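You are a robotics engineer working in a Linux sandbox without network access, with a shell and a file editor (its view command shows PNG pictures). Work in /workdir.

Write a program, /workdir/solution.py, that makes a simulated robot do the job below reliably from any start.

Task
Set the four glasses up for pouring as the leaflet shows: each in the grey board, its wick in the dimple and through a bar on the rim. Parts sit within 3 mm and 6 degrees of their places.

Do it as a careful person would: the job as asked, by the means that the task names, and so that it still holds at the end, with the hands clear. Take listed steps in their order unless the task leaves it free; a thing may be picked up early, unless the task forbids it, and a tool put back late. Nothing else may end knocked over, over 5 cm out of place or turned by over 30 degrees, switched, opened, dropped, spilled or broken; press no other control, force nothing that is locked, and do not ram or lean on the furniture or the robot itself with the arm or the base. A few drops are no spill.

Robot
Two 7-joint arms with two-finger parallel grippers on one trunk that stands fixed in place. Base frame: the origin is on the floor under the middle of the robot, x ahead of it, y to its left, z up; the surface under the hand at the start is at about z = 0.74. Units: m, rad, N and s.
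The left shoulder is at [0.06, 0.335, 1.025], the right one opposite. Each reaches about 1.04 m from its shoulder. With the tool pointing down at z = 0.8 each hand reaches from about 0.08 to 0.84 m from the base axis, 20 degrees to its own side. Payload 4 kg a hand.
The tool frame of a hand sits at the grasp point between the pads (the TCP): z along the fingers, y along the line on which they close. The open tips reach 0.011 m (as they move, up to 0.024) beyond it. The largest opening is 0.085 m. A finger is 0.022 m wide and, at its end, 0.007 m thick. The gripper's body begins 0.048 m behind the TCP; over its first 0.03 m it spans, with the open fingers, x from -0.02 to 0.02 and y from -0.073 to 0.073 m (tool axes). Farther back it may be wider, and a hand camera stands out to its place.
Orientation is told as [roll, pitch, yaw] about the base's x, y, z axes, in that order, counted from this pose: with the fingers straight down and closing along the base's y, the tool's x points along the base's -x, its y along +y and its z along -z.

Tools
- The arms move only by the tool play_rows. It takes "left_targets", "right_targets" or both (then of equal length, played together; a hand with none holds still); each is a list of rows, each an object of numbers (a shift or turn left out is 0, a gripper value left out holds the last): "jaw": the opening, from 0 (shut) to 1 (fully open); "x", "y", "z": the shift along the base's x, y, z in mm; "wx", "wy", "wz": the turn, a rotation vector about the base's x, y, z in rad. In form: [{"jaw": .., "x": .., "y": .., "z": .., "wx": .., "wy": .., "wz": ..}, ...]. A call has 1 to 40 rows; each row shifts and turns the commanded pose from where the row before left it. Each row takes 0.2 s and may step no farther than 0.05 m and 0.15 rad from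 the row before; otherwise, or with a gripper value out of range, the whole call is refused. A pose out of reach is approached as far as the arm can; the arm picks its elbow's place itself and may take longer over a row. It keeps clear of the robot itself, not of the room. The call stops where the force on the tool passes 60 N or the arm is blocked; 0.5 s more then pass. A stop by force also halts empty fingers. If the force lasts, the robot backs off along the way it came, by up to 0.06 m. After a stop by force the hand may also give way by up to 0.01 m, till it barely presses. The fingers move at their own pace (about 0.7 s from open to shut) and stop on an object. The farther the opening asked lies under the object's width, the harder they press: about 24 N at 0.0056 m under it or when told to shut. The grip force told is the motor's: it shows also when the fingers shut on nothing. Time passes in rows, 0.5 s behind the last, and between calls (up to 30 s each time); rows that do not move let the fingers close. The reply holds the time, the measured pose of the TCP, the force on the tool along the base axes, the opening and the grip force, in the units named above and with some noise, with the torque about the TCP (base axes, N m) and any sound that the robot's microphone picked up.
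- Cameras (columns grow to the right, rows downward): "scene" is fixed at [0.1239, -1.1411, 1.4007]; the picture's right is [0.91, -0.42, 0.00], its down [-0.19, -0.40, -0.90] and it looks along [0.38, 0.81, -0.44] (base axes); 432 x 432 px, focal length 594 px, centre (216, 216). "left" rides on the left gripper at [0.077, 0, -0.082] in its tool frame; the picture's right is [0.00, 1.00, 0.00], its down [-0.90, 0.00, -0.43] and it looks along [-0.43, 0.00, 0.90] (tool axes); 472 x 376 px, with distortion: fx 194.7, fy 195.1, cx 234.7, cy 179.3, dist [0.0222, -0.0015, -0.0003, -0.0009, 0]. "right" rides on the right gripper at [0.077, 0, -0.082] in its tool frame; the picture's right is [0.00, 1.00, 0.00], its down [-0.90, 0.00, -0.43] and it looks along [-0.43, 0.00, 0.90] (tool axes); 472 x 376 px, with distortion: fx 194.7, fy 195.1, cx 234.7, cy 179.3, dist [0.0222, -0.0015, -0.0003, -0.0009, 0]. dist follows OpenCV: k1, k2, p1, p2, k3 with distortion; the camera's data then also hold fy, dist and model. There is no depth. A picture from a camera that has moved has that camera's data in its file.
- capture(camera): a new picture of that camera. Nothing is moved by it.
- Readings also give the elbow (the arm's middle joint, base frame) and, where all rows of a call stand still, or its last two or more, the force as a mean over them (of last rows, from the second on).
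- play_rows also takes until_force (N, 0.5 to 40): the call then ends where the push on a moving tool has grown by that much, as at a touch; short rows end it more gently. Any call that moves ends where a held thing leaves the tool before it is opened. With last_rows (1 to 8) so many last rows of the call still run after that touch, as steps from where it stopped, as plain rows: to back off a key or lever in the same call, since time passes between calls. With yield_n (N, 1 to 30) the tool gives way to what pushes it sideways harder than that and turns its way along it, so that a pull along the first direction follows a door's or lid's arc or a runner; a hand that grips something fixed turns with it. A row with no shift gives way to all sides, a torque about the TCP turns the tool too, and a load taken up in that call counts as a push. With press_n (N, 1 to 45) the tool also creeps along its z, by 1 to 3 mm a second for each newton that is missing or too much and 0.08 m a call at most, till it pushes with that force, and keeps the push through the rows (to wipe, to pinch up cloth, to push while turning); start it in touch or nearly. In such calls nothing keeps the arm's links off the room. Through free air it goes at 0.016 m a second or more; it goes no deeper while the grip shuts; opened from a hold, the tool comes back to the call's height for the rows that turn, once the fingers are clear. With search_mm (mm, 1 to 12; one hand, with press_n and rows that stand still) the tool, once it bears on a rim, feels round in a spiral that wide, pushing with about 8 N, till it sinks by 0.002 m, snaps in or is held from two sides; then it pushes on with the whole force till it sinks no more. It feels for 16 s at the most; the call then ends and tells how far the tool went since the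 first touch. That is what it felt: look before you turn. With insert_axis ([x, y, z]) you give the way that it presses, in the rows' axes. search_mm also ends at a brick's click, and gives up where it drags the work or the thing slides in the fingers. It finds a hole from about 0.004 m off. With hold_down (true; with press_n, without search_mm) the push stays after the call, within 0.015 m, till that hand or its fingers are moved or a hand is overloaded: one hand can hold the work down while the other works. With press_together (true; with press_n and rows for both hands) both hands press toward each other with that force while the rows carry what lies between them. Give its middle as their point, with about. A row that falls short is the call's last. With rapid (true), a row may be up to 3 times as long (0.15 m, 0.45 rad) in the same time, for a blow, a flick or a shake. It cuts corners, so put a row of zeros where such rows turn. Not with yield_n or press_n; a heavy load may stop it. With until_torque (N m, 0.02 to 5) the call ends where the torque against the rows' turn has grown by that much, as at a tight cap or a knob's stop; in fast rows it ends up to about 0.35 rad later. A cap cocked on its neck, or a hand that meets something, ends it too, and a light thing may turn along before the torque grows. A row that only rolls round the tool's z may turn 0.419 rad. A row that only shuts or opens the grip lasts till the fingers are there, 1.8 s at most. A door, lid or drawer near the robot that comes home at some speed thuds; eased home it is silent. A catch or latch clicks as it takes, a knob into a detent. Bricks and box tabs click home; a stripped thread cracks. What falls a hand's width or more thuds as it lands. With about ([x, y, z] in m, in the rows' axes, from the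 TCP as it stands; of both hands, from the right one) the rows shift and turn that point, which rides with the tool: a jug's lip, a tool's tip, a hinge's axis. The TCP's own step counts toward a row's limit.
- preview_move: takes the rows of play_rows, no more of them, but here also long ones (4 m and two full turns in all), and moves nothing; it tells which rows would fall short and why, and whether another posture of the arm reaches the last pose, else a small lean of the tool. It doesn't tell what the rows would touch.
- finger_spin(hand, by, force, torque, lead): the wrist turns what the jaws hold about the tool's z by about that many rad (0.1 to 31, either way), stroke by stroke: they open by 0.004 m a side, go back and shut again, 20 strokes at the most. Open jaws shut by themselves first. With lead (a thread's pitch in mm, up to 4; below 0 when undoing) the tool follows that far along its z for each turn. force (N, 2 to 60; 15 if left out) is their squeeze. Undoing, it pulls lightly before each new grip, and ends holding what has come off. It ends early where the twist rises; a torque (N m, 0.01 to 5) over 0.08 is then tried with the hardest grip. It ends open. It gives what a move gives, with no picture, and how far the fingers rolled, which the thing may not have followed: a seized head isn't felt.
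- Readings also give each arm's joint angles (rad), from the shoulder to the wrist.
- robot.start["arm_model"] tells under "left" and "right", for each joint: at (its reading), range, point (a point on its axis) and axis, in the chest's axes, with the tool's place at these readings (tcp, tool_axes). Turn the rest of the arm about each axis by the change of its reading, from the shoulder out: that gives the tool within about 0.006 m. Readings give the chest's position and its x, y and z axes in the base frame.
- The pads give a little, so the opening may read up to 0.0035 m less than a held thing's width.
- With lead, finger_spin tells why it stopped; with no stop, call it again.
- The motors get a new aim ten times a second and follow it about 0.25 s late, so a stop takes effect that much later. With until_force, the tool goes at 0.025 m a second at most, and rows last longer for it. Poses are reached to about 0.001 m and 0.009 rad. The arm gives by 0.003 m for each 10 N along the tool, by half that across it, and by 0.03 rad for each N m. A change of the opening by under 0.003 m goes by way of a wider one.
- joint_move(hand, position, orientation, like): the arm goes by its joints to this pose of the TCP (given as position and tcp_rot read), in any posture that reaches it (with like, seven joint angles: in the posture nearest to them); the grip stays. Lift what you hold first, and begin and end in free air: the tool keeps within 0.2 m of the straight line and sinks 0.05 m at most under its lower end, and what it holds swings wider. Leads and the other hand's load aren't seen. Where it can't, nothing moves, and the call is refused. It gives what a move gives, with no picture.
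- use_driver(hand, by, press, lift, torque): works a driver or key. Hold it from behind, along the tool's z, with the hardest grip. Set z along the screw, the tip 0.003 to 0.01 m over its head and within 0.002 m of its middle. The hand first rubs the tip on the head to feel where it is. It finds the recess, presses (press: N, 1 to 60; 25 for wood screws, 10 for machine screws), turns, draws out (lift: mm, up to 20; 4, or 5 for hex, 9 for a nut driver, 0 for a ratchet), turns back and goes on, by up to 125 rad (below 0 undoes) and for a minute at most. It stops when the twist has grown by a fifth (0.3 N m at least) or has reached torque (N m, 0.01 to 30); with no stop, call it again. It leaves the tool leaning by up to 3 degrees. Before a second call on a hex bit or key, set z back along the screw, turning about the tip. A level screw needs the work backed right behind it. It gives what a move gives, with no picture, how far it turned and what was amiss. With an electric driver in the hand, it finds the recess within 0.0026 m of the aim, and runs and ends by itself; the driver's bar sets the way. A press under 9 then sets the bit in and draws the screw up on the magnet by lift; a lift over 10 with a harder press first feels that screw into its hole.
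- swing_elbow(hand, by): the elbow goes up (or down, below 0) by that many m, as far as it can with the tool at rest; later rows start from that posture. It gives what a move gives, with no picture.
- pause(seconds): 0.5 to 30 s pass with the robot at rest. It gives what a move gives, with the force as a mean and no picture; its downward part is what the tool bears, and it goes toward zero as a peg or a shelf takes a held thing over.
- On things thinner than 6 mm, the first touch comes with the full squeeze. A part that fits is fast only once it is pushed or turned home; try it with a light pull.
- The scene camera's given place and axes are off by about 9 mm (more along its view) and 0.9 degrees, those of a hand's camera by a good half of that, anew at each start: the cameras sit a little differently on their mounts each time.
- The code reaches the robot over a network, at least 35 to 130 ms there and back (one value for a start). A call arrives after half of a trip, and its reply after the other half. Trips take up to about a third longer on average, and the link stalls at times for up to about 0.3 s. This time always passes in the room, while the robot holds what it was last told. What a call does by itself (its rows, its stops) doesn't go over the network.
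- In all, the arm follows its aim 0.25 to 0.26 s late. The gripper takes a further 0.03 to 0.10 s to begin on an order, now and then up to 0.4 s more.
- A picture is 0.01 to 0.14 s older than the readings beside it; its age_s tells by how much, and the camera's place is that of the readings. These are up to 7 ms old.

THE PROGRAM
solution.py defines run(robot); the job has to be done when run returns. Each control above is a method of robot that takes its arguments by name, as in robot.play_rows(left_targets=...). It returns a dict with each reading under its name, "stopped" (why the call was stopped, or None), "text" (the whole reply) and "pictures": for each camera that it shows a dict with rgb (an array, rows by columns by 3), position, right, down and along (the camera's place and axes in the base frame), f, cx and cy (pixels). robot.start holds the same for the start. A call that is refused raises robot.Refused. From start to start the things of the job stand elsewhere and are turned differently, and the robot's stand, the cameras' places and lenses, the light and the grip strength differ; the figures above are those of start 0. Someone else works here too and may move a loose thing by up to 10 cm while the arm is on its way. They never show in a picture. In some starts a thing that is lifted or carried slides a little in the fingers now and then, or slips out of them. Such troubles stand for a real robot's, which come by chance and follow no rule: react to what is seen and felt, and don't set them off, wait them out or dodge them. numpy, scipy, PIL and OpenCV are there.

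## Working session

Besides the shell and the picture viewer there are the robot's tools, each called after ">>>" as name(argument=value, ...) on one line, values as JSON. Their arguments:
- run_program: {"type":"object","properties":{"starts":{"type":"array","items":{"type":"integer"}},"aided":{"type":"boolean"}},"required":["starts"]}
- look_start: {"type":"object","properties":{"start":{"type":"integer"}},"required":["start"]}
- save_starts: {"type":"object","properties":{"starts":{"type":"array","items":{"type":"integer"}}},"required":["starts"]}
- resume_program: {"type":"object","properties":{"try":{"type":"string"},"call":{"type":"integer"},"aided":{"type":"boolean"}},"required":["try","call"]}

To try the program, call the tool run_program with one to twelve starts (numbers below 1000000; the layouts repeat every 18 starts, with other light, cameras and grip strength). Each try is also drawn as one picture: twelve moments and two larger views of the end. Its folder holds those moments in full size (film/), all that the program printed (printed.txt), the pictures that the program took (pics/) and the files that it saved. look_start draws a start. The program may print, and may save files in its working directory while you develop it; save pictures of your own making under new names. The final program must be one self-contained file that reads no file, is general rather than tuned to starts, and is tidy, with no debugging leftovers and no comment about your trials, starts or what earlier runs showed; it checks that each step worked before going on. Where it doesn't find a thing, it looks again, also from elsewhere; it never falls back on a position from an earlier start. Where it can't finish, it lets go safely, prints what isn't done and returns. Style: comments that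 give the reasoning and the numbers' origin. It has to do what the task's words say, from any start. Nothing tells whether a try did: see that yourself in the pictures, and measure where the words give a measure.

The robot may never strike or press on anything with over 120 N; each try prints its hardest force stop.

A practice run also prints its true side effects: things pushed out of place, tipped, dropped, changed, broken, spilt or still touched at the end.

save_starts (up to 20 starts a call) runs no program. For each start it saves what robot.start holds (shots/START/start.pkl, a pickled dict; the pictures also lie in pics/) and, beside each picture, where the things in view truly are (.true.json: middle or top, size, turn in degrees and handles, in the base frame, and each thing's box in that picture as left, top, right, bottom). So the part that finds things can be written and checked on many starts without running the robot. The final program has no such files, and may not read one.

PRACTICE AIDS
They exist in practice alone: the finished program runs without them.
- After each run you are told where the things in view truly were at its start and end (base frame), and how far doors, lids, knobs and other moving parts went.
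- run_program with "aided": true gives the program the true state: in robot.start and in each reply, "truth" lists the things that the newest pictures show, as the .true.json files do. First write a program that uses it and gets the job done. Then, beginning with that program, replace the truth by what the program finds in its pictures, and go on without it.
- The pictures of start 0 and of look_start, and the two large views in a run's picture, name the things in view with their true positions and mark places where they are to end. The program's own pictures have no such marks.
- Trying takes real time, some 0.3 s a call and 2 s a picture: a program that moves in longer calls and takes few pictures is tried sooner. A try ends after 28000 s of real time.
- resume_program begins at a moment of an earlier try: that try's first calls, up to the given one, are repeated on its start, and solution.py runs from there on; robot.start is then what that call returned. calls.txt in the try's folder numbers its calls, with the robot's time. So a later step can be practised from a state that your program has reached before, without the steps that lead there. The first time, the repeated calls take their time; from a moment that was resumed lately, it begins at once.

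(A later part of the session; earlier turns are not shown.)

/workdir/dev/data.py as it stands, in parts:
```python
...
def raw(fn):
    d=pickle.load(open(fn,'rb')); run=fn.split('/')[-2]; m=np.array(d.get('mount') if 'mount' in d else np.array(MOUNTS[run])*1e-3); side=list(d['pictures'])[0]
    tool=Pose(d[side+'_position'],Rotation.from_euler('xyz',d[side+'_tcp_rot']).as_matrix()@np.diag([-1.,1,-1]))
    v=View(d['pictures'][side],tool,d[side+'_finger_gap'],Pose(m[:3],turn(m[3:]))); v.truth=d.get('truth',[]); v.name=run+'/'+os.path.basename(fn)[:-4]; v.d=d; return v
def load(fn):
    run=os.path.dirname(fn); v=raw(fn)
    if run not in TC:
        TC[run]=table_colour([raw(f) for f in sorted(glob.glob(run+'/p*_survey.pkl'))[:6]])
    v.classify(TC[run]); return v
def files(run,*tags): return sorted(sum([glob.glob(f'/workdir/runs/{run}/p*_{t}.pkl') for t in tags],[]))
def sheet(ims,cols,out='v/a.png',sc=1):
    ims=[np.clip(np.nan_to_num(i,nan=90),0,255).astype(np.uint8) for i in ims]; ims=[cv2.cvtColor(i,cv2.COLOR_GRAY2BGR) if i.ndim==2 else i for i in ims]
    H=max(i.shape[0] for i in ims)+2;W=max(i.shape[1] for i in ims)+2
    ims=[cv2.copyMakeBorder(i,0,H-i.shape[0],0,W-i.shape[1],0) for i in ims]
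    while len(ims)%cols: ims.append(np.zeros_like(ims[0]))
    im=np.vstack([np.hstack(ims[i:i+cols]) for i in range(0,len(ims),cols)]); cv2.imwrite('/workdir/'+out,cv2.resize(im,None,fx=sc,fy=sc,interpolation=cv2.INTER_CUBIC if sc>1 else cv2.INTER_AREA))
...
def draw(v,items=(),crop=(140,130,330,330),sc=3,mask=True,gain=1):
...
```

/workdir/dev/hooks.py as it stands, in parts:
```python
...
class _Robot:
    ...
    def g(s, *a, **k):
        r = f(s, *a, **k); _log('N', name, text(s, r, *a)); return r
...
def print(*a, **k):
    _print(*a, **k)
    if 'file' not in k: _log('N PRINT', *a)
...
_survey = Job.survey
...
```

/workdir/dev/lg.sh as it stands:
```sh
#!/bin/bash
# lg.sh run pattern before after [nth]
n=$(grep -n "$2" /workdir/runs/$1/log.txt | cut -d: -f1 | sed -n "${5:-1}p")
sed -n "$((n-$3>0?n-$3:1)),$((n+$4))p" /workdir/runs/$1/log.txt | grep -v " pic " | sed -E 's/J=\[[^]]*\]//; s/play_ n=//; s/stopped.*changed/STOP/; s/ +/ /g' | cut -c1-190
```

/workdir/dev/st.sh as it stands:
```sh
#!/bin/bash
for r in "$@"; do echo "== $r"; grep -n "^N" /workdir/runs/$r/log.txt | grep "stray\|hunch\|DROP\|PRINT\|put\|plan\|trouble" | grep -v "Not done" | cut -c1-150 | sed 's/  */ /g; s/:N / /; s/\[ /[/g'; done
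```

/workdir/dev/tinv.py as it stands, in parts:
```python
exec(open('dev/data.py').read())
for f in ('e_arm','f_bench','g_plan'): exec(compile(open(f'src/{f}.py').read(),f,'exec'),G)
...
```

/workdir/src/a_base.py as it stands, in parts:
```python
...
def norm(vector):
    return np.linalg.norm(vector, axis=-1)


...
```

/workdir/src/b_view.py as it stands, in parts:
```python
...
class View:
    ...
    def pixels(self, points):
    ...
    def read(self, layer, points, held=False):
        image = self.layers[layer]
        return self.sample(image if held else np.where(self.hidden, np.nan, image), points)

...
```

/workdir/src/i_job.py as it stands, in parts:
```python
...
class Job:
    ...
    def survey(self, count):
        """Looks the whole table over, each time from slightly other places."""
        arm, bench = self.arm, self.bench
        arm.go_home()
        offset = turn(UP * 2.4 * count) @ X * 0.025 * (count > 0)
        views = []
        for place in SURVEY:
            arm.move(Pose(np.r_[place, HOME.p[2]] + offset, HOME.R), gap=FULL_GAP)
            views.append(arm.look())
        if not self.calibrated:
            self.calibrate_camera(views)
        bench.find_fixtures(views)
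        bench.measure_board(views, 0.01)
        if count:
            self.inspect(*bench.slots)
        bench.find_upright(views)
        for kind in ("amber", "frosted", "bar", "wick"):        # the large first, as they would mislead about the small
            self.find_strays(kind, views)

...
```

>>> run_program(starts=[1,2,21], aided=true)

```text
start 1: the program ran to its end; ended at 1686 s after 1016 calls; force stops 0; side effects: none; picture: runs/025_start1/film.png
truly, at the start (base frame, m): amber glass middle [0.532, -0.015, 0.769], turned -136.0 degrees; tabbed wick middle [0.505, -0.181, 0.795], turned -83.0 degrees; wick bar middle [0.499, -0.38, 0.747], turned -163.0 degrees; frosted glass middle [0.487, 0.091, 0.769], turned -91.0 degrees; tabbed wick middle [0.51, -0.223, 0.795], turned -83.0 degrees; wick bar middle [0.542, -0.47, 0.747], turned 53.0 degrees; frosted glass middle [0.502, -0.105, 0.769], turned 3.0 degrees; tabbed wick middle [0.515, -0.265, 0.795], turned -83.0 degrees; wick bar middle [0.446, -0.3, 0.747], turned 90.0 degrees; amber glass middle [0.624, 0.004, 0.769], turned 149.0 degrees; tabbed wick middle [0.52, -0.307, 0.795], turned -83.0 degrees; wick bar middle [0.44, -0.484, 0.747], turned 40.0 degrees; wick rest middle [0.512, -0.244, 0.746], turned -83.0 degrees; gift tray middle [0.602, 0.325, 0.755], turned -90.0 degrees; pouring board middle [0.63, -0.22, 0.752], turned -90.0 degrees; purple wax rose middle [0.82, 0.28, 0.759], turned -90.0 degrees
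truly, at the end (base frame, m): amber glass middle [0.631, -0.34, 0.781], turned -89.0 degrees; tabbed wick middle [0.631, -0.34, 0.803], turned 149.0 degrees; wick bar middle [0.629, -0.1, 0.811], turned 180.0 degrees; frosted glass middle [0.631, -0.26, 0.781], turned -46.0 degrees; tabbed wick middle [0.63, -0.101, 0.803], turned -41.0 degrees; wick bar middle [0.629, -0.18, 0.811], turned 0.0 degrees; frosted glass middle [0.63, -0.18, 0.781], turned -12.0 degrees; tabbed wick middle [0.63, -0.179, 0.803], turned -62.0 degrees; wick bar middle [0.517, -0.266, 0.76], turned 127.0 degrees; amber glass middle [0.63, -0.1, 0.781], turned 147.0 degrees; wick bar middle [0.63, -0.261, 0.811], turned 0.0 degrees; wick rest middle [0.512, -0.244, 0.746], turned -83.0 degrees; pouring board middle [0.63, -0.22, 0.752], turned -90.0 degrees; gift tray middle [0.602, 0.325, 0.755], turned -90.0 degrees
Setback: the amber glass is not where it was
Setback: the wick is not held as it should be
Setback: stopped in row 3 (right hand): the held thing left the tool; the commanded pose is now the measured one
Setback: the wick is not held as it should be
Setback: the arm fell short of its goal
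Setback: the arm fell short of its goal
Setback: the wick is not held as it should be
Setback: the bar is not held as it should be
Setback: the bar is not held as it should be
Setback: no bar shows within reach
Setback: no bar shows within reach
Setback: no bar shows within reach
Setback: no bar shows within reach
Not done: socket 4 from the left lacks its bar

start 2: the program ran to its end; ended at 2216 s after 1353 calls; force stops 0; side effects: none; picture: runs/025_start2/film.png
truly, at the start (base frame, m): amber glass middle [0.728, -0.107, 0.769], turned -159.0 degrees; tabbed wick middle [0.457, -0.123, 0.795], turned -70.0 degrees; wick bar middle [0.629, -0.546, 0.747], turned -143.0 degrees; frosted glass middle [0.624, 0.078, 0.769], turned -116.0 degrees; tabbed wick middle [0.472, -0.162, 0.795], turned -70.0 degrees; wick bar middle [0.72, -0.487, 0.747], turned -131.0 degrees; frosted glass middle [0.467, -0.027, 0.769], turned 116.0 degrees; tabbed wick middle [0.486, -0.201, 0.795], turned -70.0 degrees; wick bar middle [0.53, -0.336, 0.747], turned -110.0 degrees; amber glass middle [0.526, 0.067, 0.769], turned -76.0 degrees; tabbed wick middle [0.501, -0.241, 0.795], turned -70.0 degrees; wick bar middle [0.601, -0.47, 0.747], turned 159.0 degrees; wick rest middle [0.479, -0.182, 0.746], turned -70.0 degrees; pouring board middle [0.63, -0.22, 0.752], turned -90.0 degrees; gift tray middle [0.602, 0.325, 0.755], turned -90.0 degrees; purple wax rose middle [0.82, 0.28, 0.759], turned -90.0 degrees
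truly, at the end (base frame, m): amber glass middle [0.63, -0.099, 0.781], turned -159.0 degrees; tabbed wick middle [0.632, -0.339, 0.803], turned -140.0 degrees; wick bar middle [0.629, -0.261, 0.811], turned -180.0 degrees; frosted glass middle [0.63, -0.261, 0.781], turned -71.0 degrees; tabbed wick middle [0.63, -0.1, 0.803], turned -40.0 degrees; wick bar middle [0.63, -0.179, 0.811], turned 0.0 degrees; frosted glass middle [0.629, -0.18, 0.781], turned 160.0 degrees; tabbed wick middle [0.63, -0.261, 0.803], turned 91.0 degrees; wick bar middle [0.571, -0.381, 0.747], turned -97.0 degrees; amber glass middle [0.631, -0.339, 0.781], turned -31.0 degrees; tabbed wick middle [0.63, -0.18, 0.804], turned -71.0 degrees; wick bar middle [0.63, -0.099, 0.811], turned -180.0 degrees; wick rest middle [0.479, -0.181, 0.746], turned -69.0 degrees; pouring board middle [0.63, -0.22, 0.752], turned -90.0 degrees; gift tray middle [0.602, 0.325, 0.755], turned -90.0 degrees
Setback: the wick is not held as it should be
Setback: the wick is not held as it should be
Setback: the wick is not where it was
Setback: the bar is not held as it should be
Setback: the bar is being moved
Setback: the bar is not held as it should be
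Setback: no bar shows within reach
Setback: no bar shows within reach
Setback: stopped in row 7 (right hand): the held thing left the tool; the commanded pose is now the measured one
Setback: no bar shows within reach
Setback: no bar shows within reach
Setback: no bar shows within reach
Not done: socket 4 from the left lacks its bar

start 21: the program ran to its end; ended at 1698 s after 1012 calls; force stops 0; side effects: none; picture: runs/025_start21/film.png
truly, at the start (base frame, m): amber glass middle [0.756, 0.033, 0.769], turned -109.0 degrees; tabbed wick middle [0.591, -0.262, 0.795], turned -90.0 degrees; wick bar middle [0.516, -0.298, 0.747], turned 8.0 degrees; frosted glass middle [0.486, -0.062, 0.769], turned 63.0 degrees; tabbed wick middle [0.591, -0.304, 0.795], turned -90.0 degrees; wick bar middle [0.569, -0.5, 0.747], turned -96.0 degrees; frosted glass middle [0.573, -0.055, 0.769], turned 146.0 degrees; tabbed wick middle [0.59, -0.346, 0.795], turned -90.0 degrees; wick bar middle [0.699, -0.464, 0.747], turned 67.0 degrees; amber glass middle [0.505, 0.028, 0.769], turned -117.0 degrees; tabbed wick middle [0.59, -0.388, 0.795], turned -90.0 degrees; wick bar middle [0.72, -0.553, 0.747], turned 14.0 degrees; wick rest middle [0.59, -0.325, 0.746], turned -90.0 degrees; gift tray middle [0.652, 0.325, 0.755], turned -90.0 degrees; pouring board middle [0.68, -0.22, 0.752], turned -90.0 degrees; purple wax rose middle [0.87, 0.28, 0.759], turned -90.0 degrees
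truly, at the end (base frame, m): amber glass middle [0.68, -0.099, 0.781], turned -124.0 degrees; tabbed wick middle [0.681, -0.099, 0.803], turned -100.0 degrees; wick bar middle [0.641, -0.148, 0.774], turned 45.0 degrees; frosted glass middle [0.68, -0.261, 0.781], turned 109.0 degrees; tabbed wick middle [0.681, -0.261, 0.803], turned -36.0 degrees; wick bar middle [0.569, -0.5, 0.747], turned -96.0 degrees; frosted glass middle [0.68, -0.181, 0.781], turned -168.0 degrees; tabbed wick middle [0.681, -0.181, 0.803], turned -46.0 degrees; wick bar middle [0.68, -0.099, 0.811], turned 1.0 degrees; amber glass middle [0.68, -0.341, 0.781], turned -13.0 degrees; tabbed wick middle [0.681, -0.341, 0.803], turned -90.0 degrees; wick bar middle [0.68, -0.228, 0.774], turned -7.0 degrees; wick rest middle [0.59, -0.325, 0.746], turned -90.0 degrees; pouring board middle [0.68, -0.22, 0.752], turned -90.0 degrees
Setback: the frosted glass is not where it was
Setback: the wick is not held as it should be
Setback: the wick is not held as it should be
Setback: the wick is being moved
Setback: the wick is being moved
Setback: the wick is being moved
Setback: the wick is being moved
Setback: the wick is being moved
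Setback: the wick is being moved
Setback: the wick is being moved
Setback: the bar is not held as it should be
Setback: the bar is not held as it should be
Not done: socket 2 from the left lacks its bar; socket 3 from the left lacks its bar; socket 4 from the left lacks its bar
```

```bash
cd /workdir; dev/st.sh 025_start1 | tail -n +8 | cut -c1-135
```

```text
235 plan wick [506.5 -180.9 748. ] [-45. 15. -0.] 0.003
246 PRINT Setback: the wick is not held as it should be
248 PRINT Setback: stopped in row 3 (right hand): the held thing left the tool; the commanded pose is now the measured one
306 plan wick [506.3 -180.7 748. ] [-45. 15. -0.] 0.003
321 DROP wick 0.9489127010889282 [581.8 -141.1 828.3]
325 DROPPED at call 275
326 PRINT Setback: the wick is not held as it should be
378 hunches wick 16 [526.1 -139.8 745.4]
387 hunches wick 16 [531. -139.8 744.8]
388 stray wick [528.9 -140.5 745. ] tilt 90->94 z [-10. 0. 0.] q=0.75 err [0.9 0.5 1. ] ttilt 94
389 plan wick [576.3 -140.5 748. ] [-0. 3.6 0. ] 0.003
402 put wick [773.1 -239.7 747.5] tilt 90 [-30. 0. 0.]
407 plan wick [773.1 -239.7 748. ] [-30. 18.6 0. ] 0.003
419 put wick [803.5 -288. 747.5] tilt 90 [0. 15. 0.]
424 plan wick [803.4 -288. 748. ] [-0. 33.6 0. ] 0.003
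442 put wick [636. -432. 740.] tilt 0 [-90. -60. -0.]
445 PRINT Setback: the arm fell short of its goal
446 put wick [684. -432. 745.3] tilt 45 [-2.5 -15.3 0.1]
449 PRINT Setback: the arm fell short of its goal
510 hunches wick 16 [671.8 -377.4 778.4]
519 hunches wick 16 [675. -380.3 773.6]
520 stray wick [668.5 -376.4 779.5] tilt 44->44 z [-6. 4. 7.] q=0.75 err [-1.5 0.6 0.5] ttilt 45
521 plan wick [695.3 -395.6 745.3] [144.3 1.1 -0. ] 0.003
535 put wick [732. -384. 740.] tilt 0 [-15. 45. -0.]
540 plan wick [510.9 -222.4 748. ] [-45. 15. -0.] 0.003
572 plan wick [515.7 -264.5 748. ] [-45. 15. -0.] 0.003
584 DROP wick 0.41173300595185736 [539.5 -238.1 796.8]
588 DROPPED at call 503
589 PRINT Setback: the wick is not held as it should be
645 hunches wick 16 [542. -238. 784.8]
654 hunches wick 16 [542. -238. 782.6]
655 stray wick [541.5 -237.6 787.5] tilt 0->0 z [0. 0. 10.] q=0.56 err [-0.5 1.4 0.5] ttilt 0
656 plan wick [541.5 -237.6 740. ] [-11.2 15. -0. ] 0.003
686 plan wick [520.1 -306. 748. ] [0. 15. -0.] 0.003
717 plan wick [729.9 -382.2 740. ] [0. 15. -0.] 0.003
751 plan bar [499.4 -379.2 740. ] [16.3 15. -0. ] 0.018
766 DROP bar 0.9489127010889282 [609.3 -139.2 884.4]
770 DROPPED at call 660
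771 PRINT Setback: the bar is not held as it should be
825 hunches bar 16 [600.6 -140.6 772. ]
834 hunches bar 16 [603.2 -141.1 771.1]
835 stray bar [600.6 -141.6 769.5] tilt 16->16 z [-1. 2. 10.] q=0.60 err [-1.4 -0.6 0.5] ttilt 8
836 plan bar [601.6 -143.5 762.4] [-8.4 39.6 -13.3] 0.018
847 put bar [516. -72. 740.] tilt 0 [0. 30. -0.]
852 plan bar [516. -72. 740.] [0. 15. -0.] 0.018
886 plan bar [445.9 -299.5 740. ] [-89.8 15. -0. ] 0.018
898 DROP bar 0.41173300595185736 [517. -267.6 806.3]
902 DROPPED at call 777
903 PRINT Setback: the bar is not held as it should be
960 hunches bar 0 
961 plan bar [542.9 -468.8 740. ] [52.6 15. -0. ] 0.018
993 plan bar [440.5 -483.2 740. ] [39.2 15. -0. ] 0.018
1030 PRINT Setback: no bar shows within reach
1080 hunches bar 0 
1081 PRINT Setback: no bar shows within reach
1133 hunches bar 0 
1134 PRINT Setback: no bar shows within reach
1187 hunches bar 0 
1188 PRINT Setback: no bar shows within reach
```

```bash
cd /workdir && dev/st.sh 025_start2 | tail -n +6 | cut -c1-135
```

```text
186 plan wick [457.6 -122.2 748. ] [-30. 15. -0.] 0.003
200 DROP wick 0.6663218368269459 [578.4 -137.1 813.8]
204 DROPPED at call 185
205 PRINT Setback: the wick is not held as it should be
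260 hunches wick 16 [531.4 -140.5 752.5]
269 hunches wick 16 [530.8 -140. 750.4]
270 stray wick [526.9 -140.6 750.3] tilt 83->83 z [-10. -1. 1.] q=0.75 err [-0.1 0.4 -0.7] ttilt 85
271 plan wick [573.9 -136.6 744.2] [4.9 7.7 0. ] 0.003
286 put wick [491.5 -288. 747.5] tilt 90 [0. 15. 0.]
291 plan wick [491.4 -288. 748. ] [-0. 18.6 0. ] 0.003
302 put wick [515.5 -360. 747.5] tilt 90 [0. 15. 0.]
307 plan wick [515.4 -360. 748. ] [-0. 18.6 0. ] 0.003
320 put wick [491.5 -288. 747.5] tilt 90 [0. 15. 0.]
325 plan wick [491.4 -288. 748. ] [-0. 18.6 0. ] 0.003
345 put wick [515.5 -360. 747.5] tilt 90 [0. 15. 0.]
350 plan wick [472.3 -161.1 748. ] [-30. 15. -0.] 0.003
387 plan wick [486.8 -200.9 748. ] [-30. 15. -0.] 0.003
399 DROP wick 0.5171055317864433 [563.5 -213.7 803.8]
403 DROPPED at call 362
404 PRINT Setback: the wick is not held as it should be
460 hunches wick 16 [597.3 -223.3 777.6]
469 hunches wick 16 [595.3 -223.5 777.4]
470 stray wick [595.2 -222.9 775.5] tilt 51->51 z [8. -2. 6.] q=0.78 err [0.2 1.1 -0.5] ttilt 51
471 hunches wick 16 [467.4 -360. 753.9]
480 hunches wick 16 [462.1 -360. 751. ]
481 stray wick [468.2 -359.3 751.4] tilt 71->71 z [9. -0. 3.] q=0.66 err [2.2 0.7 -0.6] ttilt 103
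482 plan wick [423.3 -358.2 735.9] [-1.4 -10.9 -0. ] 0.003
500 put wick [444. -288. 740.] tilt 0 [-45. 60. -0.]
505 plan wick [502.2 -240. 748. ] [0. 15. -0.] 0.003
540 plan wick [444. -288. 740.] [0. 15. -0.] 0.003
544 PRINT Setback: the wick is not where it was
602 hunches wick 16 [592.1 -223. 771.1]
611 hunches wick 16 [594.7 -223.2 776.5]
612 stray wick [595.6 -223.2 775.2] tilt 51->51 z [8. -2. 6.] q=0.78 err [0.6 0.8 -0.8] ttilt 51
613 hunches wick 16 [453.4 -337.6 746.2]
622 hunches wick 16 [453.2 -338.7 746.3]
623 stray wick [452.6 -336.8 745. ] tilt 92->94 z [-4. 9. -0.] q=0.77 err [-0.4 1.2 1. ] ttilt 94
624 plan wick [559.9 -214.4 745.1] [-13.7 54.3 -0. ] 0.003
638 put wick [533.1 -335.7 747.5] tilt 90 [150. 15. -0.]
643 plan wick [533.1 -335.7 748. ] [-30. 33.6 0. ] 0.003
655 put wick [540. -408. 740.] tilt 0 [-60. -60. -0.]
660 plan wick [469.2 -381.2 748. ] [-69.5 33.6 0. ] 0.003
676 put wick [492. -432. 740.] tilt 0 [-60. -60. -0.]
681 plan wick [540. -408. 740.] [0. 15. -0.] 0.003
725 plan wick [492. -432. 740.] [0. 15. -0.] 0.003
767 plan bar [530.8 -336.4 740. ] [72.2 15. -0. ] 0.018
779 DROP bar 0.6663218368269459 [584.5 -192. 884.8]
783 DROPPED at call 697
784 PRINT Setback: the bar is not held as it should be
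840 hunches bar 16 [527.2 -192.7 756.7]
849 hunches bar 16 [524.9 -194.4 760.5]
850 stray bar [525. -190.8 747.5] tilt 171->180 z [-1. -1. -10.] q=0.41 err [2. 3.2 -8.5] ttilt 165
851 plan bar [525. -190.8 755. ] [8.3 15. -0. ] 0.018
861 PRINT Setback: the bar is being moved
919 hunches bar 16 [527.1 -193.7 757.7]
928 hunches bar 16 [527.7 -193.4 760.3]
929 stray bar [525.1 -193.9 752.6] tilt 49->49 z [3. -7. 7.] q=0.43 err [2.1 0.1 -3.4] ttilt 165
930 plan bar [600.6 -469.4 740. ] [-21.6 15. -0. ] 0.018
973 plan bar [719.4 -485.4 740. ] [50.2 15. -0. ] 0.018
986 DROP bar 0.5171055317864433 [664.1 -349.1 879.6]
990 DROPPED at call 876
991 PRINT Setback: the bar is not held as it should be
1048 hunches bar 16 [527.2 -192.1 758.4]
1057 hunches bar 16 [526.4 -193.1 758.3]
1058 stray bar [525.4 -193.6 747.4] tilt 18->18 z [2. -2. 9.] q=0.42 err [2.4 0.4 -8.6] ttilt 165
1059 plan bar [779.1 -363.1 740. ] [15. 15. -0.] 0.018
1104 plan bar [628.9 -545.2 740. ] [37.5 15. -0. ] 0.018
1155 PRINT Setback: no bar shows within reach
1209 hunches bar 16 [524.1 -194.5 755.2]
1218 hunches bar 16 [521.6 -195.2 759.9]
1219 stray bar [524.9 -190.7 752. ] tilt 169->169 z [-1. -2. -10.] q=0.41 err [1.9 3.3 -4. ] ttilt 165
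1220 plan bar [525.6 -189.5 759.4] [8.4 8.3 -8.2] 0.018
1238 put bar [516. -336. 755.] tilt 180 [-60. 15. -0.]
1243 plan bar [516. -336. 755.] [30. 15. 0.] 0.068
1254 put bar [516. -408. 755.] tilt 180 [0. 15. 0.]
1259 plan bar [516. -408. 755.] [0. 15. 0.] 0.068
1273 put bar [516. -336. 755.] tilt 180 [0. 15. 0.]
1278 plan bar [516. -336. 755.] [0. 15. 0.] 0.068
1293 put bar [516. -408. 755.] tilt 180 [0. 15. 0.]
1298 PRINT Setback: no bar shows within reach
1354 hunches bar 16 [518. -404.4 752.4]
1363 hunches bar 16 [517.1 -409. 748. ]
1364 stray bar [516.7 -410. 747.5] tilt 7->0 z [1. 0. 10.] q=0.51 
1365 plan bar [516.7 -410. 740. ] [-89.3 15. -0. ] 0.018
1379 PRINT Setback: stopped in row 7 (right hand): the held thing left the tool; the commanded pose is now the measured one
1430 PRINT Setback: no bar shows within reach
1485 PRINT Setback: no bar shows within reach
1540 PRINT Setback: no bar shows within reach
```

```bash
cd /workdir && dev/st.sh 025_start21 | tail -n +7 | cut -c1-135 | awk 'NR<26 || NR>58'; dev/lg.sh 025_start21 "wick is being moved" 12 0 1;  dev/lg.sh 025_start21 "wick is being moved" 12 0 3; dev/lg.sh 025_start1 "fell short" 5 4 1; dev/lg.sh 025_start2 "left the tool" 8 3 1
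```

```text
196 plan amber [504.8 27.9 740. ] [0. 15. -0.] 0.05
230 plan wick [589.2 -261.6 748. ] [-45. 15. -0.] 0.003
242 DROP wick 0.7654522810654038 [630.9 -165.6 816.2]
246 DROPPED at call 222
247 PRINT Setback: the wick is not held as it should be
305 hunches wick 16 [580.5 -166. 746.1]
314 hunches wick 16 [575.5 -166. 745.7]
315 stray wick [578.5 -165.8 745. ] tilt 90->94 z [-10. 0. 0.] q=0.76 err [0.5 0.2 1. ] ttilt 94
316 plan wick [625.9 -165.9 748. ] [-0.1 48.6 0. ] 0.003
331 put wick [516. -144. 740.] tilt 0 [-45. -45. 0.]
336 plan wick [516. -144. 740.] [0. 15. -0.] 0.003
371 plan wick [589.6 -303.8 748. ] [-45. 15. -0.] 0.003
384 DROP wick 1 [685.4 -242.9 846.4]
388 DROPPED at call 343
389 PRINT Setback: the wick is not held as it should be
441 hunches wick 16 [677. -236.4 816.8]
450 hunches wick 16 [677.4 -241.3 806.3]
451 stray wick [677.4 -241.3 808.9] tilt 23->23 z [-1. 4. 9.] q=0.46 err [-0.6 1.7 5.9] ttilt 21
452 plan wick [680.3 -259.5 765.1] [9.1 15. -22.8] 0.003
458 PRINT Setback: the wick is being moved
510 hunches wick 16 [677.5 -241.6 808.3]
519 hunches wick 16 [678.7 -246.5 790.9]
520 stray wick [677.2 -241.8 809.2] tilt 23->23 z [-1. 4. 9.] q=0.47 err [-0.8 1.2 6.2] ttilt 21
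521 plan wick [680.7 -259.9 765.4] [11. 15. -22.8] 0.003
531 PRINT Setback: the wick is being moved
1093 stray bar [640.8 -148.4 774.4] tilt 88->88 z [-7. 7. 0.] q=0.67 err [-0.2 -0.4 0.4] ttilt 90
1094 plan bar [698.2 -463.4 740. ] [67. 15. -0.] 0.018
1127 plan bar [719. -552.2 740. ] [14.4 15. -0. ] 0.018
1143 DROP bar 1 [681.6 -227.9 884.9]
1147 DROPPED at call 1010
1148 PRINT Setback: the bar is not held as it should be
 #394 13 t=642.0 [ 731.5 -236.8 888.5] [ 0. 25. 0.1] gap=85.1 F=[0.3, 0.5, -0.4] cmd [ 108.6 -119.8 -0.5] 
 #397 13 t=646.4 [ 621.7 -355.7 888.9] [ 0. 25.1 0.1] gap=85.1 F=[0.2, 0.7, 0.2] cmd [-109.6 -119.7 -0.6] 
N hunches wick 16 [ 677.4 -241.3 806.3]
N stray wick [ 677.4 -241.3 808.9] tilt 23->23 z [-1. 4. 9.] q=0.46 err [-0.6 1.7 5.9] ttilt 21
N plan wick [ 680.3 -259.5 765.1] [ 9.1 15. -22.8] 0.003
 #400 11 t=660.2 [ 671.4 -224.7 911.9] [ 8.6 15.5 -23.2] gap=21.5 F=[0.0, 0.6, 0.1] cmd [ 48.7 132.3 24.3] 
N refind wick [ 676.8 -257.6 765.1] tilt 23 d=3.9 q=0.67 err [-4.4 3.5 5.9] ttilt 21
N refind wick [ 677.7 -256.3 765.1] tilt 23 d=1.6 q=0.70 err [0. 5.1 5.9] ttilt 21
N PRINT Setback: the wick is being moved
 #520 13 t=863.8 [ 731.1 -236.5 887.7] [ 0.2 25.2 -0. ] gap=85.4 F=[0.5, 1.3, -0.1] cmd [ 110.1 -119.8 -0.9] 
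 #523 13 t=868.3 [ 621.8 -355.8 888. ] [-0.3 24.7 0. ] gap=85.4 F=[0.7, -0.5, 0.9] cmd [-109.5 -120.4 0.4] 
N hunches wick 16 [ 678.4 -243.5 801.4]
N stray wick [ 677.4 -241.8 808.2] tilt 23->23 z [-1. 4. 9.] q=0.48 err [-0.6 1.2 5.2] ttilt 21
N plan wick [ 680.5 -259.7 764.4] [ 9.9 15. -22.6] 0.003
 #526 11 t=883.4 [ 671. -226.2 913.7] [ 9.6 15.2 -22.8] gap=22.3 F=[0.4, 1.6, -0.8] cmd [ 48.1 131.3 24.7] 
N refind wick [ 676.5 -257.4 764.4] tilt 23 d=4.6 q=0.68 err [-4.6 3.5 5.2] ttilt 21
N refind wick [ 676.6 -256.5 764.4] tilt 23 d=0.9 q=0.69 err [-2. 4.7 5.2] ttilt 21
N PRINT Setback: the wick is being moved
 #379 1 t=621.8 [ 751.6 -286.7 768.3] [-1.6 33.5 0.1] gap=2.8 F=[-0.1, -0.3, 0.0] cmd [0 0 0] 
 #380 4 t=623.4 [ 751.2 -287. 793.2] [-1.6 33.6 0.2] gap=2.8 F=[0.4, 0.4, 0.2] cmd [ 0. 0. 25.] HELD wick [ 1.7 -0. 0. ] tilt 93
N put wick [ 636. -432. 740.] tilt 0 [-90. -60. -0.]
 #381 31 t=628.4 [ 690.8 -374. 847.5] [-47.3 -14.9 -0. ] gap=2.8 F=[0.5, -0.5, 0.3] cmd [-115.2 -168.3 26.4] HELD wick [ 1. -0.7 -1.6] tilt 45
 #382 14 t=629.1 [ 689.8 -374.2 846.7] [-47.5 -15.3 0.2] gap=2.8 F=[0.1, -0.3, -0.7] cmd [-54.8 -81.3 -27.9] HELD wick [ 1. -0.7 -1.9] tilt 44
N PRINT Setback: the arm fell short of its goal
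N put wick [ 684. -432. 745.3] tilt 45 [ -2.5 -15.3 0.1]
 #384 9 t=631.3 [ 688.7 -375.6 848.3] [-45.7 -15.3 0.2] gap=2.8 F=[1.7, -0.8, 0.0] cmd [-23.1 -57.2 -21. ] HELD wick [ 0.5 -1. -1.5] tilt 44
 #385 7 t=632.3 [ 681.5 -386.3 842.7] [-36.5 -14.7 0.3] gap=2.8 F=[-0.1, 0.3, -0.5] cmd [-22. -55.7 -22.4] HELD wick [ 0.3 -0.2 -1.7] tilt 45
N PRINT Setback: the arm fell short of its goal
 #1211 2 t=1979.3 [ 517.9 -406.1 775.2] [-89.7 15.1 0.2] gap=33.6 F=[0.2, 0.3, 0.1] cmd [ -0.2 -0.4 -57.6] 
N refind bar [ 516.8 -408. 740. ] tilt 0 d=0.2 q=0.59 
 #1214 3 t=1981.7 [ 516.1 -402.4 772.7] [-89.6 15.1 0.3] gap=33.6 F=[0.4, -0.6, -0.7] cmd [-1.3 2.5 -2.4] 
 #1215 3 t=1982.9 [ 515.3 -401.9 772.7] [-89.6 15.1 0.3] gap=33.6 F=[-0.5, 0.2, 0.3] cmd [ 0.3 -0.6 0.2] 
 #1216 3 t=1984.0 [ 516.5 -403.8 774. ] [-89.6 15.1 0.3] gap=33.6 F=[-0.4, 0.5, -0.3] cmd [ 1.5 -1.6 0.5] 
 #1217 1 t=1985.2 [ 516.5 -403.8 774. ] [-89.7 15.1 0.2] gap=16.8 F=[-0.3, -1.4, 0.3] cmd [0 0 0] 
 #1218 4 t=1986.6 [ 516.1 -403.4 798. ] [-89.6 15.1 0.3] gap=16.8 F=[-0.3, -0.3, -0.2] cmd [ 0. 0. 25.] HELD bar [-0.3 -0.4 0.5] tilt 180
 #1219 18 t=1988.5 [ 541.5 -377.5 824.1] [-67. 14.6 0.1] gap=0.0 F=[-0.4, -0.6, 0.7] stopped in row 7 (right hand): the held thing left the tool; cmd [ 96.5 104.6 101.6] HELD bar [ 27.9 0.2 
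N PRINT Setback: stopped in row 7 (right hand): the held thing left the tool; the commanded pose is now the measured one
 #1221 18 t=1993.7 [ 459.5 -250.9 1029.8] [-0.3 25.3 -0.3] gap=0.0 F=[0.3, 0.5, -0.2] cmd [-81.4 127.7 206. ] 
 #1222 6 t=1996.3 [ 435.5 -438.4 1028.4] [ 0.3 24.9 -0.1] gap=85.2 F=[-0.5, 0.6, -0.5] cmd [ -22.6 -189.6 0.2] 
```

```bash
cd /workdir && cat > /tmp/sl.py <<'E'
import re,glob,sys
import numpy as np
for f in sorted(glob.glob('runs/0*/log.txt')):
    L=open(f).read().split('\n'); t0=None; prev=None; drop=False; n=0; ev=[]
    for l in L:
        if 'N plan' in l: drop=False; prev=None; t0=None; n+=1
        if 'DROP' in l: drop=True
        m=re.search(r'#(\d+) \w+ n=(\d+) t=([\d.]+) \[(.*?)\].*HELD (\w+) \[(.*?)\]',l)
        if not m or drop: continue
        t=float(m[3]); e=np.array(m[6].split(),float); p=np.array(m[4].split(),float); gap=float(re.search(r'gap=([\d.]+)',l)[1])
        if t0 is None: t0=t-1.4; p0=p; prev=np.zeros(3); g0=gap; tp=t0
        if (gap<g0+3 and np.linalg.norm(e-prev)>3.5) or 'left the tool' in l:
            ev.append(f"   {m[5]} #{m[1]} t={tp-t0:.1f}..{t-t0:.1f} moved {np.linalg.norm((p-p0)[:2]):.0f} z={p[2]:.0f} e={e} gap={gap} {'LEFT' if 'left the tool' in l else ''}")
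            if 'left the tool' in l: drop=True
        prev=e; tp=t
    if ev: print(f[5:-8],n); print('\n'.join(ev[:7]))
E
python3 /tmp/sl.py | cut -c1-120
```

```text
009_start12 3
   frosted #80 t=1.4..5.4 moved 184 z=826 e=[-1.5 -1.7 -3.4] gap=48.6 
   frosted #83 t=5.4..7.5 moved 182 z=823 e=[ 0.4 -0.5  0.6] gap=48.6 
   frosted #107 t=0.0..1.4 moved 0 z=802 e=[-1.5 -0.4 -3.6] gap=48.8 
   frosted #108 t=1.4..8.2 moved 357 z=833 e=[ -1.1  -1.  -15. ] gap=48.8 
   frosted #111 t=8.2..11.0 moved 363 z=836 e=[0.3 0.9 1.2] gap=48.8 
014_start6 17
   bar #1186 t=6.8..12.3 moved 200 z=786 e=[-1.7  0.4 -6.8] gap=17.8 
   bar #1249 t=4.9..10.6 moved 1 z=786 e=[-1.4 -0.2 -4.8] gap=18.1 
   bar #1309 t=4.6..10.2 moved 2 z=786 e=[-1.2  0.4 -4.9] gap=18.2 
   bar #1373 t=4.6..10.9 moved 1 z=787 e=[-1.4 -0.  -4.5] gap=18.4 
   bar #1433 t=4.6..10.1 moved 0 z=787 e=[-1.6  0.8 -7.5] gap=18.0 
   bar #1497 t=4.7..10.3 moved 2 z=785 e=[-1.6  0.1 -5.5] gap=17.9 
014_start8 14
   bar #1262 t=1.4..6.0 moved 238 z=908 e=[-1.4  0.7 -2.9] gap=17.9 
015_start12 10
   wick #247 t=1.4..3.7 moved 72 z=912 e=[-53.6 -15.9 -69. ] gap=0.0 LEFT
015_start6 13
   frosted #112 t=1.4..9.2 moved 312 z=847 e=[  2.5   2.1 -25. ] gap=49.2 
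   frosted #115 t=9.2..14.2 moved 209 z=833 e=[0.1 0.5 0. ] gap=49.2 
015_start8 14
   amber #142 t=1.4..10.6 moved 419 z=840 e=[-2.3 -1.6 -4.9] gap=48.7 
   amber #145 t=10.6..13.0 moved 413 z=839 e=[0.1 0.5 0.6] gap=48.7 
   wick #300 t=0.0..1.4 moved 0 z=865 e=[ -1.3   0.3 -25.1] gap=3.1 
   wick #301 t=1.4..2.7 moved 10 z=870 e=[-11.7  -4.2 -30. ] gap=0.1 LEFT
016_start12 9
   wick #88 t=0.0..1.4 moved 0 z=827 e=[-4.3  1.7 -3.7] gap=2.8 
   wick #89 t=1.4..5.8 moved 90 z=800 e=[-4.   0.3  4.5] gap=2.8 
   wick #105 t=0.0..1.4 moved 0 z=791 e=[-1.9  0.4 -4.7] gap=2.8 
   wick #106 t=1.4..6.7 moved 57 z=832 e=[-4.7  1.8  1.8] gap=2.8 
   bar #337 t=1.4..6.3 moved 113 z=888 e=[ 0.2  0.9 -3. ] gap=68.2 
017_start0 25
   amber #51 t=1.4..4.2 moved 3 z=824 e=[1.2 0.8 3.5] gap=49.1 
017_start1 20
   wick #621 t=0.0..1.4 moved 0 z=792 e=[-2.9  0.7 11.9] gap=2.4 
   wick #622 t=1.4..8.8 moved 25 z=820 e=[-0.1 12.5  1.9] gap=2.4 
   wick #910 t=0.0..1.4 moved 0 z=864 e=[-1.3  0.2 -7.7] gap=3.1 
017_start2 16
   amber #167 t=1.4..5.4 moved 120 z=846 e=[0.1 0.3 2.9] gap=50.1 
   wick #984 t=0.0..1.4 moved 0 z=862 e=[-0.9 -0.5 -5.3] gap=2.8 
017_start3 14
   wick #452 t=0.0..1.4 moved 0 z=798 e=[  35.9 -278.2   10.1] gap=5.7 
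   wick #453 t=1.4..7.4 moved 369 z=874 e=[ 75.9  37.4 -46.4] gap=5.2 
   wick #563 t=0.0..1.4 moved 0 z=818 e=[-131.5 -221.4    4.9] gap=9.9 
   wick #905 t=0.0..1.4 moved 0 z=816 e=[  38.  -259.8  -19.2] gap=5.3 
   wick #906 t=1.4..7.1 moved 284 z=804 e=[146.3  -0.9 -12.9] gap=0.0 LEFT
020_start13 5
   frosted #66 t=0.0..1.4 moved 0 z=808 e=[-5.   0.2 -0.5] gap=50.0 
   frosted #67 t=1.4..4.2 moved 46 z=824 e=[-18.9 -19.7 -41.7] gap=0.0 LEFT
021_start14 11
   frosted #277 t=1.4..6.8 moved 117 z=835 e=[-1.   1.8  1.4] gap=49.5 
023_start104 13
   wick #229 t=0.0..1.4 moved 0 z=865 e=[  1.2   0.9 -24. ] gap=3.9 
   wick #230 t=1.4..2.5 moved 7 z=878 e=[ -5.4  -3.5 -38.5] gap=0.1 LEFT
025_start1 22
   wick #212 t=0.0..1.4 moved 0 z=866 e=[ -0.9   0.4 -27. ] gap=0.0 
   wick #458 t=1.4..9.0 moved 34 z=827 e=[-1.6  0.3 -1.3] gap=2.6 
   bar #728 t=0.0..1.4 moved 0 z=810 e=[0.6 2.7 2.7] gap=18.7 
025_start2 30
   wick #287 t=0.0..1.4 moved 0 z=793 e=[ 3.4 -0.2  7.2] gap=2.4 
   wick #449 t=1.4..7.8 moved 92 z=819 e=[-0.2  0.5  3.5] gap=2.8 
   wick #567 t=0.0..1.4 moved 0 z=816 e=[-3.9  1.2  0.7] gap=2.8 
   wick #568 t=1.4..9.3 moved 124 z=816 e=[ 2.1 -1.6  3.3] gap=2.8 
   wick #582 t=0.0..1.4 moved 0 z=791 e=[ 0.4 -0.5  7.6] gap=2.8 
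   wick #583 t=1.4..7.5 moved 143 z=836 e=[ 3.5 -6.3 -0.9] gap=2.8 
   bar #1096 t=0.0..1.4 moved 0 z=793 e=[2.1 1.4 5.3] gap=17.9 
025_start21 21
   wick #293 t=0.0..1.4 moved 0 z=790 e=[ 3.5 -0.2 -0.2] gap=2.8 
   wick #294 t=1.4..6.8 moved 19 z=844 e=[-0.8  0.5 -3.5] gap=2.8 
```

```bash
cd /workdir && grep "#38[0-9] \|#39[0-2] " runs/025_start1/log.txt | sed -E 's/F=\[[^]]*\]//; s/ +/ /g' | cut -c1-140; python3 - <<'E'
import pickle,numpy as np
np.set_printoptions(precision=3,suppress=True)
d=pickle.load(open('/workdir/shots/0/start.pkl','rb'))
m=d['arm_model']['right']
print({k:v for k,v in m.items() if k!='joints'} if isinstance(m,dict) else m)
for j in m.get('joints',[]): print(j)
E
grep -h "t=" runs/02[0-5]*/log.txt runs/01[6-9]*/log.txt | python3 -c "
import sys,re,numpy as np
R=[]
for l in sys.stdin:
    m=re.search(r't=[\d.]+ \[(.*?)\] \[(.*?)\].*J=\[(.*?)\]',l)
    if m: R.append(np.r_[[float(x) for g in m.groups() for x in g.split()]])
R=np.array(R); np.save('/tmp/J.npy',R); np.set_printoptions(precision=2,suppress=True,linewidth=200); print(len(R)); print(np.percentile(R[:,6:],[0,.5,5,50,95,99.5,100],axis=0))
"
```

```text
 #380 play_ n=4 t=623.4 [ 751.2 -287. 793.2] [-1.6 33.6 0.2] gap=2.8 J=[-2.6 -1. -2.3 1.6 -1.5 0.6 1.1] cmd [ 0. 0. 25.] HELD wick [ 1.7 -0.
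 #381 play_ n=31 t=628.4 [ 690.8 -374. 847.5] [-47.3 -14.9 -0. ] gap=2.8 J=[-3.1 -1.4 -1.5 0.6 -1.6 2. -0.4] cmd [-115.2 -168.3 26.4] HELD w
 #382 play_ n=14 t=629.1 [ 689.8 -374.2 846.7] [-47.5 -15.3 0.2] gap=2.8 J=[-3.1 -1.4 -1.5 0.6 -1.6 2. -0.4] cmd [-54.8 -81.3 -27.9] HELD wi
 #384 play_ n=9 t=631.3 [ 688.7 -375.6 848.3] [-45.7 -15.3 0.2] gap=2.8 J=[-3.1 -1.4 -1.5 0.6 -1.6 2. -0.3] cmd [-23.1 -57.2 -21. ] HELD wic
 #385 play_ n=7 t=632.3 [ 681.5 -386.3 842.7] [-36.5 -14.7 0.3] gap=2.8 J=[-3.1 -1.4 -1.4 0.6 -1.7 2.1 -0.1] cmd [-22. -55.7 -22.4] HELD wic
 #386 play_ n=35 t=636.5 [ 681.9 -386. 797.5] [-36.5 -14.7 0.4] gap=2.8 J=[-3. -1.5 -1.5 0.6 -1.6 1.9 -0.1] stopped in row 18 (right hand): 
 #387 play_ n=1 t=637.4 [ 681.9 -386.1 797.4] [-36.6 -14.7 0.4] gap=10.7 J=[-3. -1.5 -1.5 0.6 -1.6 1.9 -0.1] cmd [0 0 0] HELD wick [ 0.8 -0.
 #388 play_ n=2 t=638.5 [ 680.8 -386.2 852.1] [-36.6 -14.6 0.4] gap=10.7 J=[-3.1 -1.4 -1.5 0.6 -1.5 2. -0.1] cmd [ 0. 0. 55.] 
 #389 play_ n=18 t=640.1 [ 679.2 -385.9 873.8] [-36.5 -14.3 0.4] gap=10.7 J=[-3.1 -1.4 -1.5 0.6 -1.6 2.1 -0.1] cmd [-220.8 136.2 177.9] 
 #390 joint n=0 t=649.3 [ 460.1 -250.4 1030.2] [-0. 24.8 0.4] gap=10.7 J=[ 0.1 -0. -0.1 2. 0.2 0.7 -0.4] cmd [0 0 0] 
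 #391 play_ n=7 t=651.4 [ 480.9 -463.1 1031. ] [ 0.1 25.1 -0. ] gap=84.8 J=[-0.2 0.1 0.2 1.9 -0.3 0.8 0.6] cmd [ 21. -213. -0.2] 
{'at': [-0.25429, 0.55589, -0.86481, 1.50116, 0.43197, 1.28421, 2.48291], 'range': [[-3.05433, 3.05433], [-2.19911, 2.19911], [-3.05433, 3.05433], [0.03491, 2.53073], [-3.05433, 3.05433], [-2.04204, 2.04204], [-3.05433, 3.05433]], 'point': [[0.06, -0.33, -0.1284], [0.0586, -0.3352, 0.0], [0.1645, -0.3693, 0.1787], [0.269, -0.3922, 0.36], [0.4242, -0.2648, 0.3036], [0.5044, -0.2024, 0.2737], [0.5043, -0.2023, 0.1063]], 'axis': [[0.0, 0.0, 1.0], [0.2516, 0.9678, 0.0], [-0.5107, 0.1328, -0.8494], [-0.4623, 0.7906, 0.4015], [-0.7586, -0.5871, 0.2825], [-0.6121, 0.7908, -0.0001], [-0.0002, -0.0001, 1.0]], 'slides': [False, False, False, False, False, False, False], 'tcp': [0.5044, -0.2023, -0.0358], 'tool_axes': [[-1.0, -0.0001, -0.0002], [-0.0001, 1.0, 0.0001], [0.0002, 0.0001, -1.0]]}
5944
[[-3.1  -1.5  -2.4   0.   -3.1  -2.1  -3.1 ]
 [-2.8  -1.1  -2.3   0.27 -1.6  -1.2  -2.7 ]
 [-0.9   0.   -1.2   0.6  -0.5   0.2  -1.7 ]
 [ 0.1   0.7  -0.5   1.6   0.6   0.8  -0.7 ]
 [ 0.8   1.2   0.5   2.1   1.1   1.4   0.8 ]
 [ 1.4   1.5   1.2   2.5   2.    2.    2.5 ]
 [ 1.9   1.7   2.1   2.5   2.8   2.1   2.8 ]]
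```

```bash
cd /workdir && sed -n '1405,1430p' runs/025_start2/log.txt | grep "^N" | cut -c1-140; python3 - <<'E'
import pickle,glob
f=sorted(glob.glob('/workdir/runs/025_start2/p*_survey.pkl'))[-6:]
for g in f:
    d=pickle.load(open(g,'rb'))
    print([(t['centre'],t['tilt'],t['yaw']) for t in d['truth'] if t['name']=='wick bar' and t['centre'][2]<.79])
E
```

```text
N read_slot frosted [ 629.  -180.4  752. ] tilt 0 d=2.0 q=0.29 err [ 0.  -0.4  0. ] ttilt 0
N read_slot wick [ 629.3 -178.9  756. ] tilt 0 d=0.0 q=0.61 err [-1.   0.9 -0.5] ttilt 0
N read_slot bar [ 629.2 -178.   804. ] tilt 0 d=0.9 q=0.64 err [-0.8  1.   0.5] ttilt 0 dyaw 0.0
N read_slot frosted [ 629.1 -260.4  752. ] tilt 0 d=2.0 q=0.30 err [-0.9  0.6  0. ] ttilt 0
N read_slot wick [ 629.7 -260.4  756. ] tilt 1 d=0.0 q=0.67 err [-0.8  0.5  0.5] ttilt 0
N read_slot bar [ 628.7 -260.7  804. ] tilt 0 d=1.0 q=0.64 err [-0.3  0.3  0.5] ttilt 0 dyaw 0.1
N read_slot amber [ 630.3 -338.8  752. ] tilt 0 d=0.7 q=0.49 err [-0.7  0.2  0. ] ttilt 0
N read_slot wick [ 630.9 -338.7  756. ] tilt 1 d=0.0 q=0.77 err [-0.6 -0.2  0.5] ttilt 0
N read_slot bar [ 632.5 -339.   804. ] tilt 0 d=1.7 q=0.03 err [  3.5 -78.    0.5] ttilt 0 dyaw -1.0
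N find_upright wick [ 503.7 -239.8  748. ] tilt 0 d=1.9 q=-0.04 err [-126.3   21.2   -7.5] ttilt 0
N find_upright wick [ 488.8 -203.2  748. ] tilt 0 d=3.2 q=-0.02 err [-141.2  -23.2   -8.5] ttilt 0
N find_upright wick [ 474.2 -158.8  748. ] tilt 0 d=3.4 q=-0.00 err [-155.8   21.2   -8.5] ttilt 0
N find_upright wick [ 460.1 -119.6  748. ] tilt 0 d=3.9 q=-0.05 err [-169.9  -19.6   -7.5] ttilt 0
N find_upright frosted [386.9 -18.  740. ] tilt 0 d=16.3 q=0.17 err [-242.1  162.   -12. ] ttilt 0
N find_upright frosted [ 386.4 -363.7  740. ] tilt 0 d=12.2 q=0.17 err [-243.6 -102.7  -12. ] ttilt 0
N find_upright bar [ 570.4 -380.8  740. ] tilt 0 d=1.2 q=0.68 err [-0.6  0.2  0.5] ttilt 0 dyaw 2.4
N PRINT Setback: no bar shows within reach
[([0.571, -0.381, 0.747], 0, -97.0)]
[([0.571, -0.381, 0.747], 0, -97.0)]
[([0.571, -0.381, 0.747], 0, -97.0)]
[([0.571, -0.381, 0.747], 0, -97.0)]
[([0.571, -0.381, 0.747], 0, -97.0)]
[([0.571, -0.381, 0.747], 0, -97.0)]
```

```bash
cd /workdir && export OMP_NUM_THREADS=1 && cat > /tmp/t.py <<'E'
exec(open('dev/data.py').read())
ims=[]
def crop(v,p,h=45):
    u=np.clip(v.pixels(np.array(p)).astype(int),h,[471-h,375-h]); return draw(v,crop=(u[0]-h,u[1]-h,u[0]+h,u[1]+h),sc=3,mask=False)
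for f in files('025_start1','survey')[-6:]: 
    v=load(f)
    if len(ims)<4 and norm(v.camera.p[:2]-[.517,-.266])<.33: ims.append(crop(v,[.517,-.266,.76]))
while len(ims)<4: ims.append(ims[-1]*0)
F=files('025_start2','find_strays')
k=[f for f in F if norm(raw(f).camera.p[:2]-[.525,-.19])<.15 and any(t['name']=='wick bar' and t['tilt']>100 and norm(np.subtract(t['centre'],[.523,-.194,.756]))<.02 for t in raw(f).truth)]
for f in k[:4]: ims.append(crop(load(f),[.523,-.194,.756]))
F=files('025_start21','find_strays')
for f in F[-4:]: ims.append(crop(load(f),[.641,-.148,.774]))
sheet(ims,4)
E
python3 /tmp/t.py
```

```text
(no output)
```

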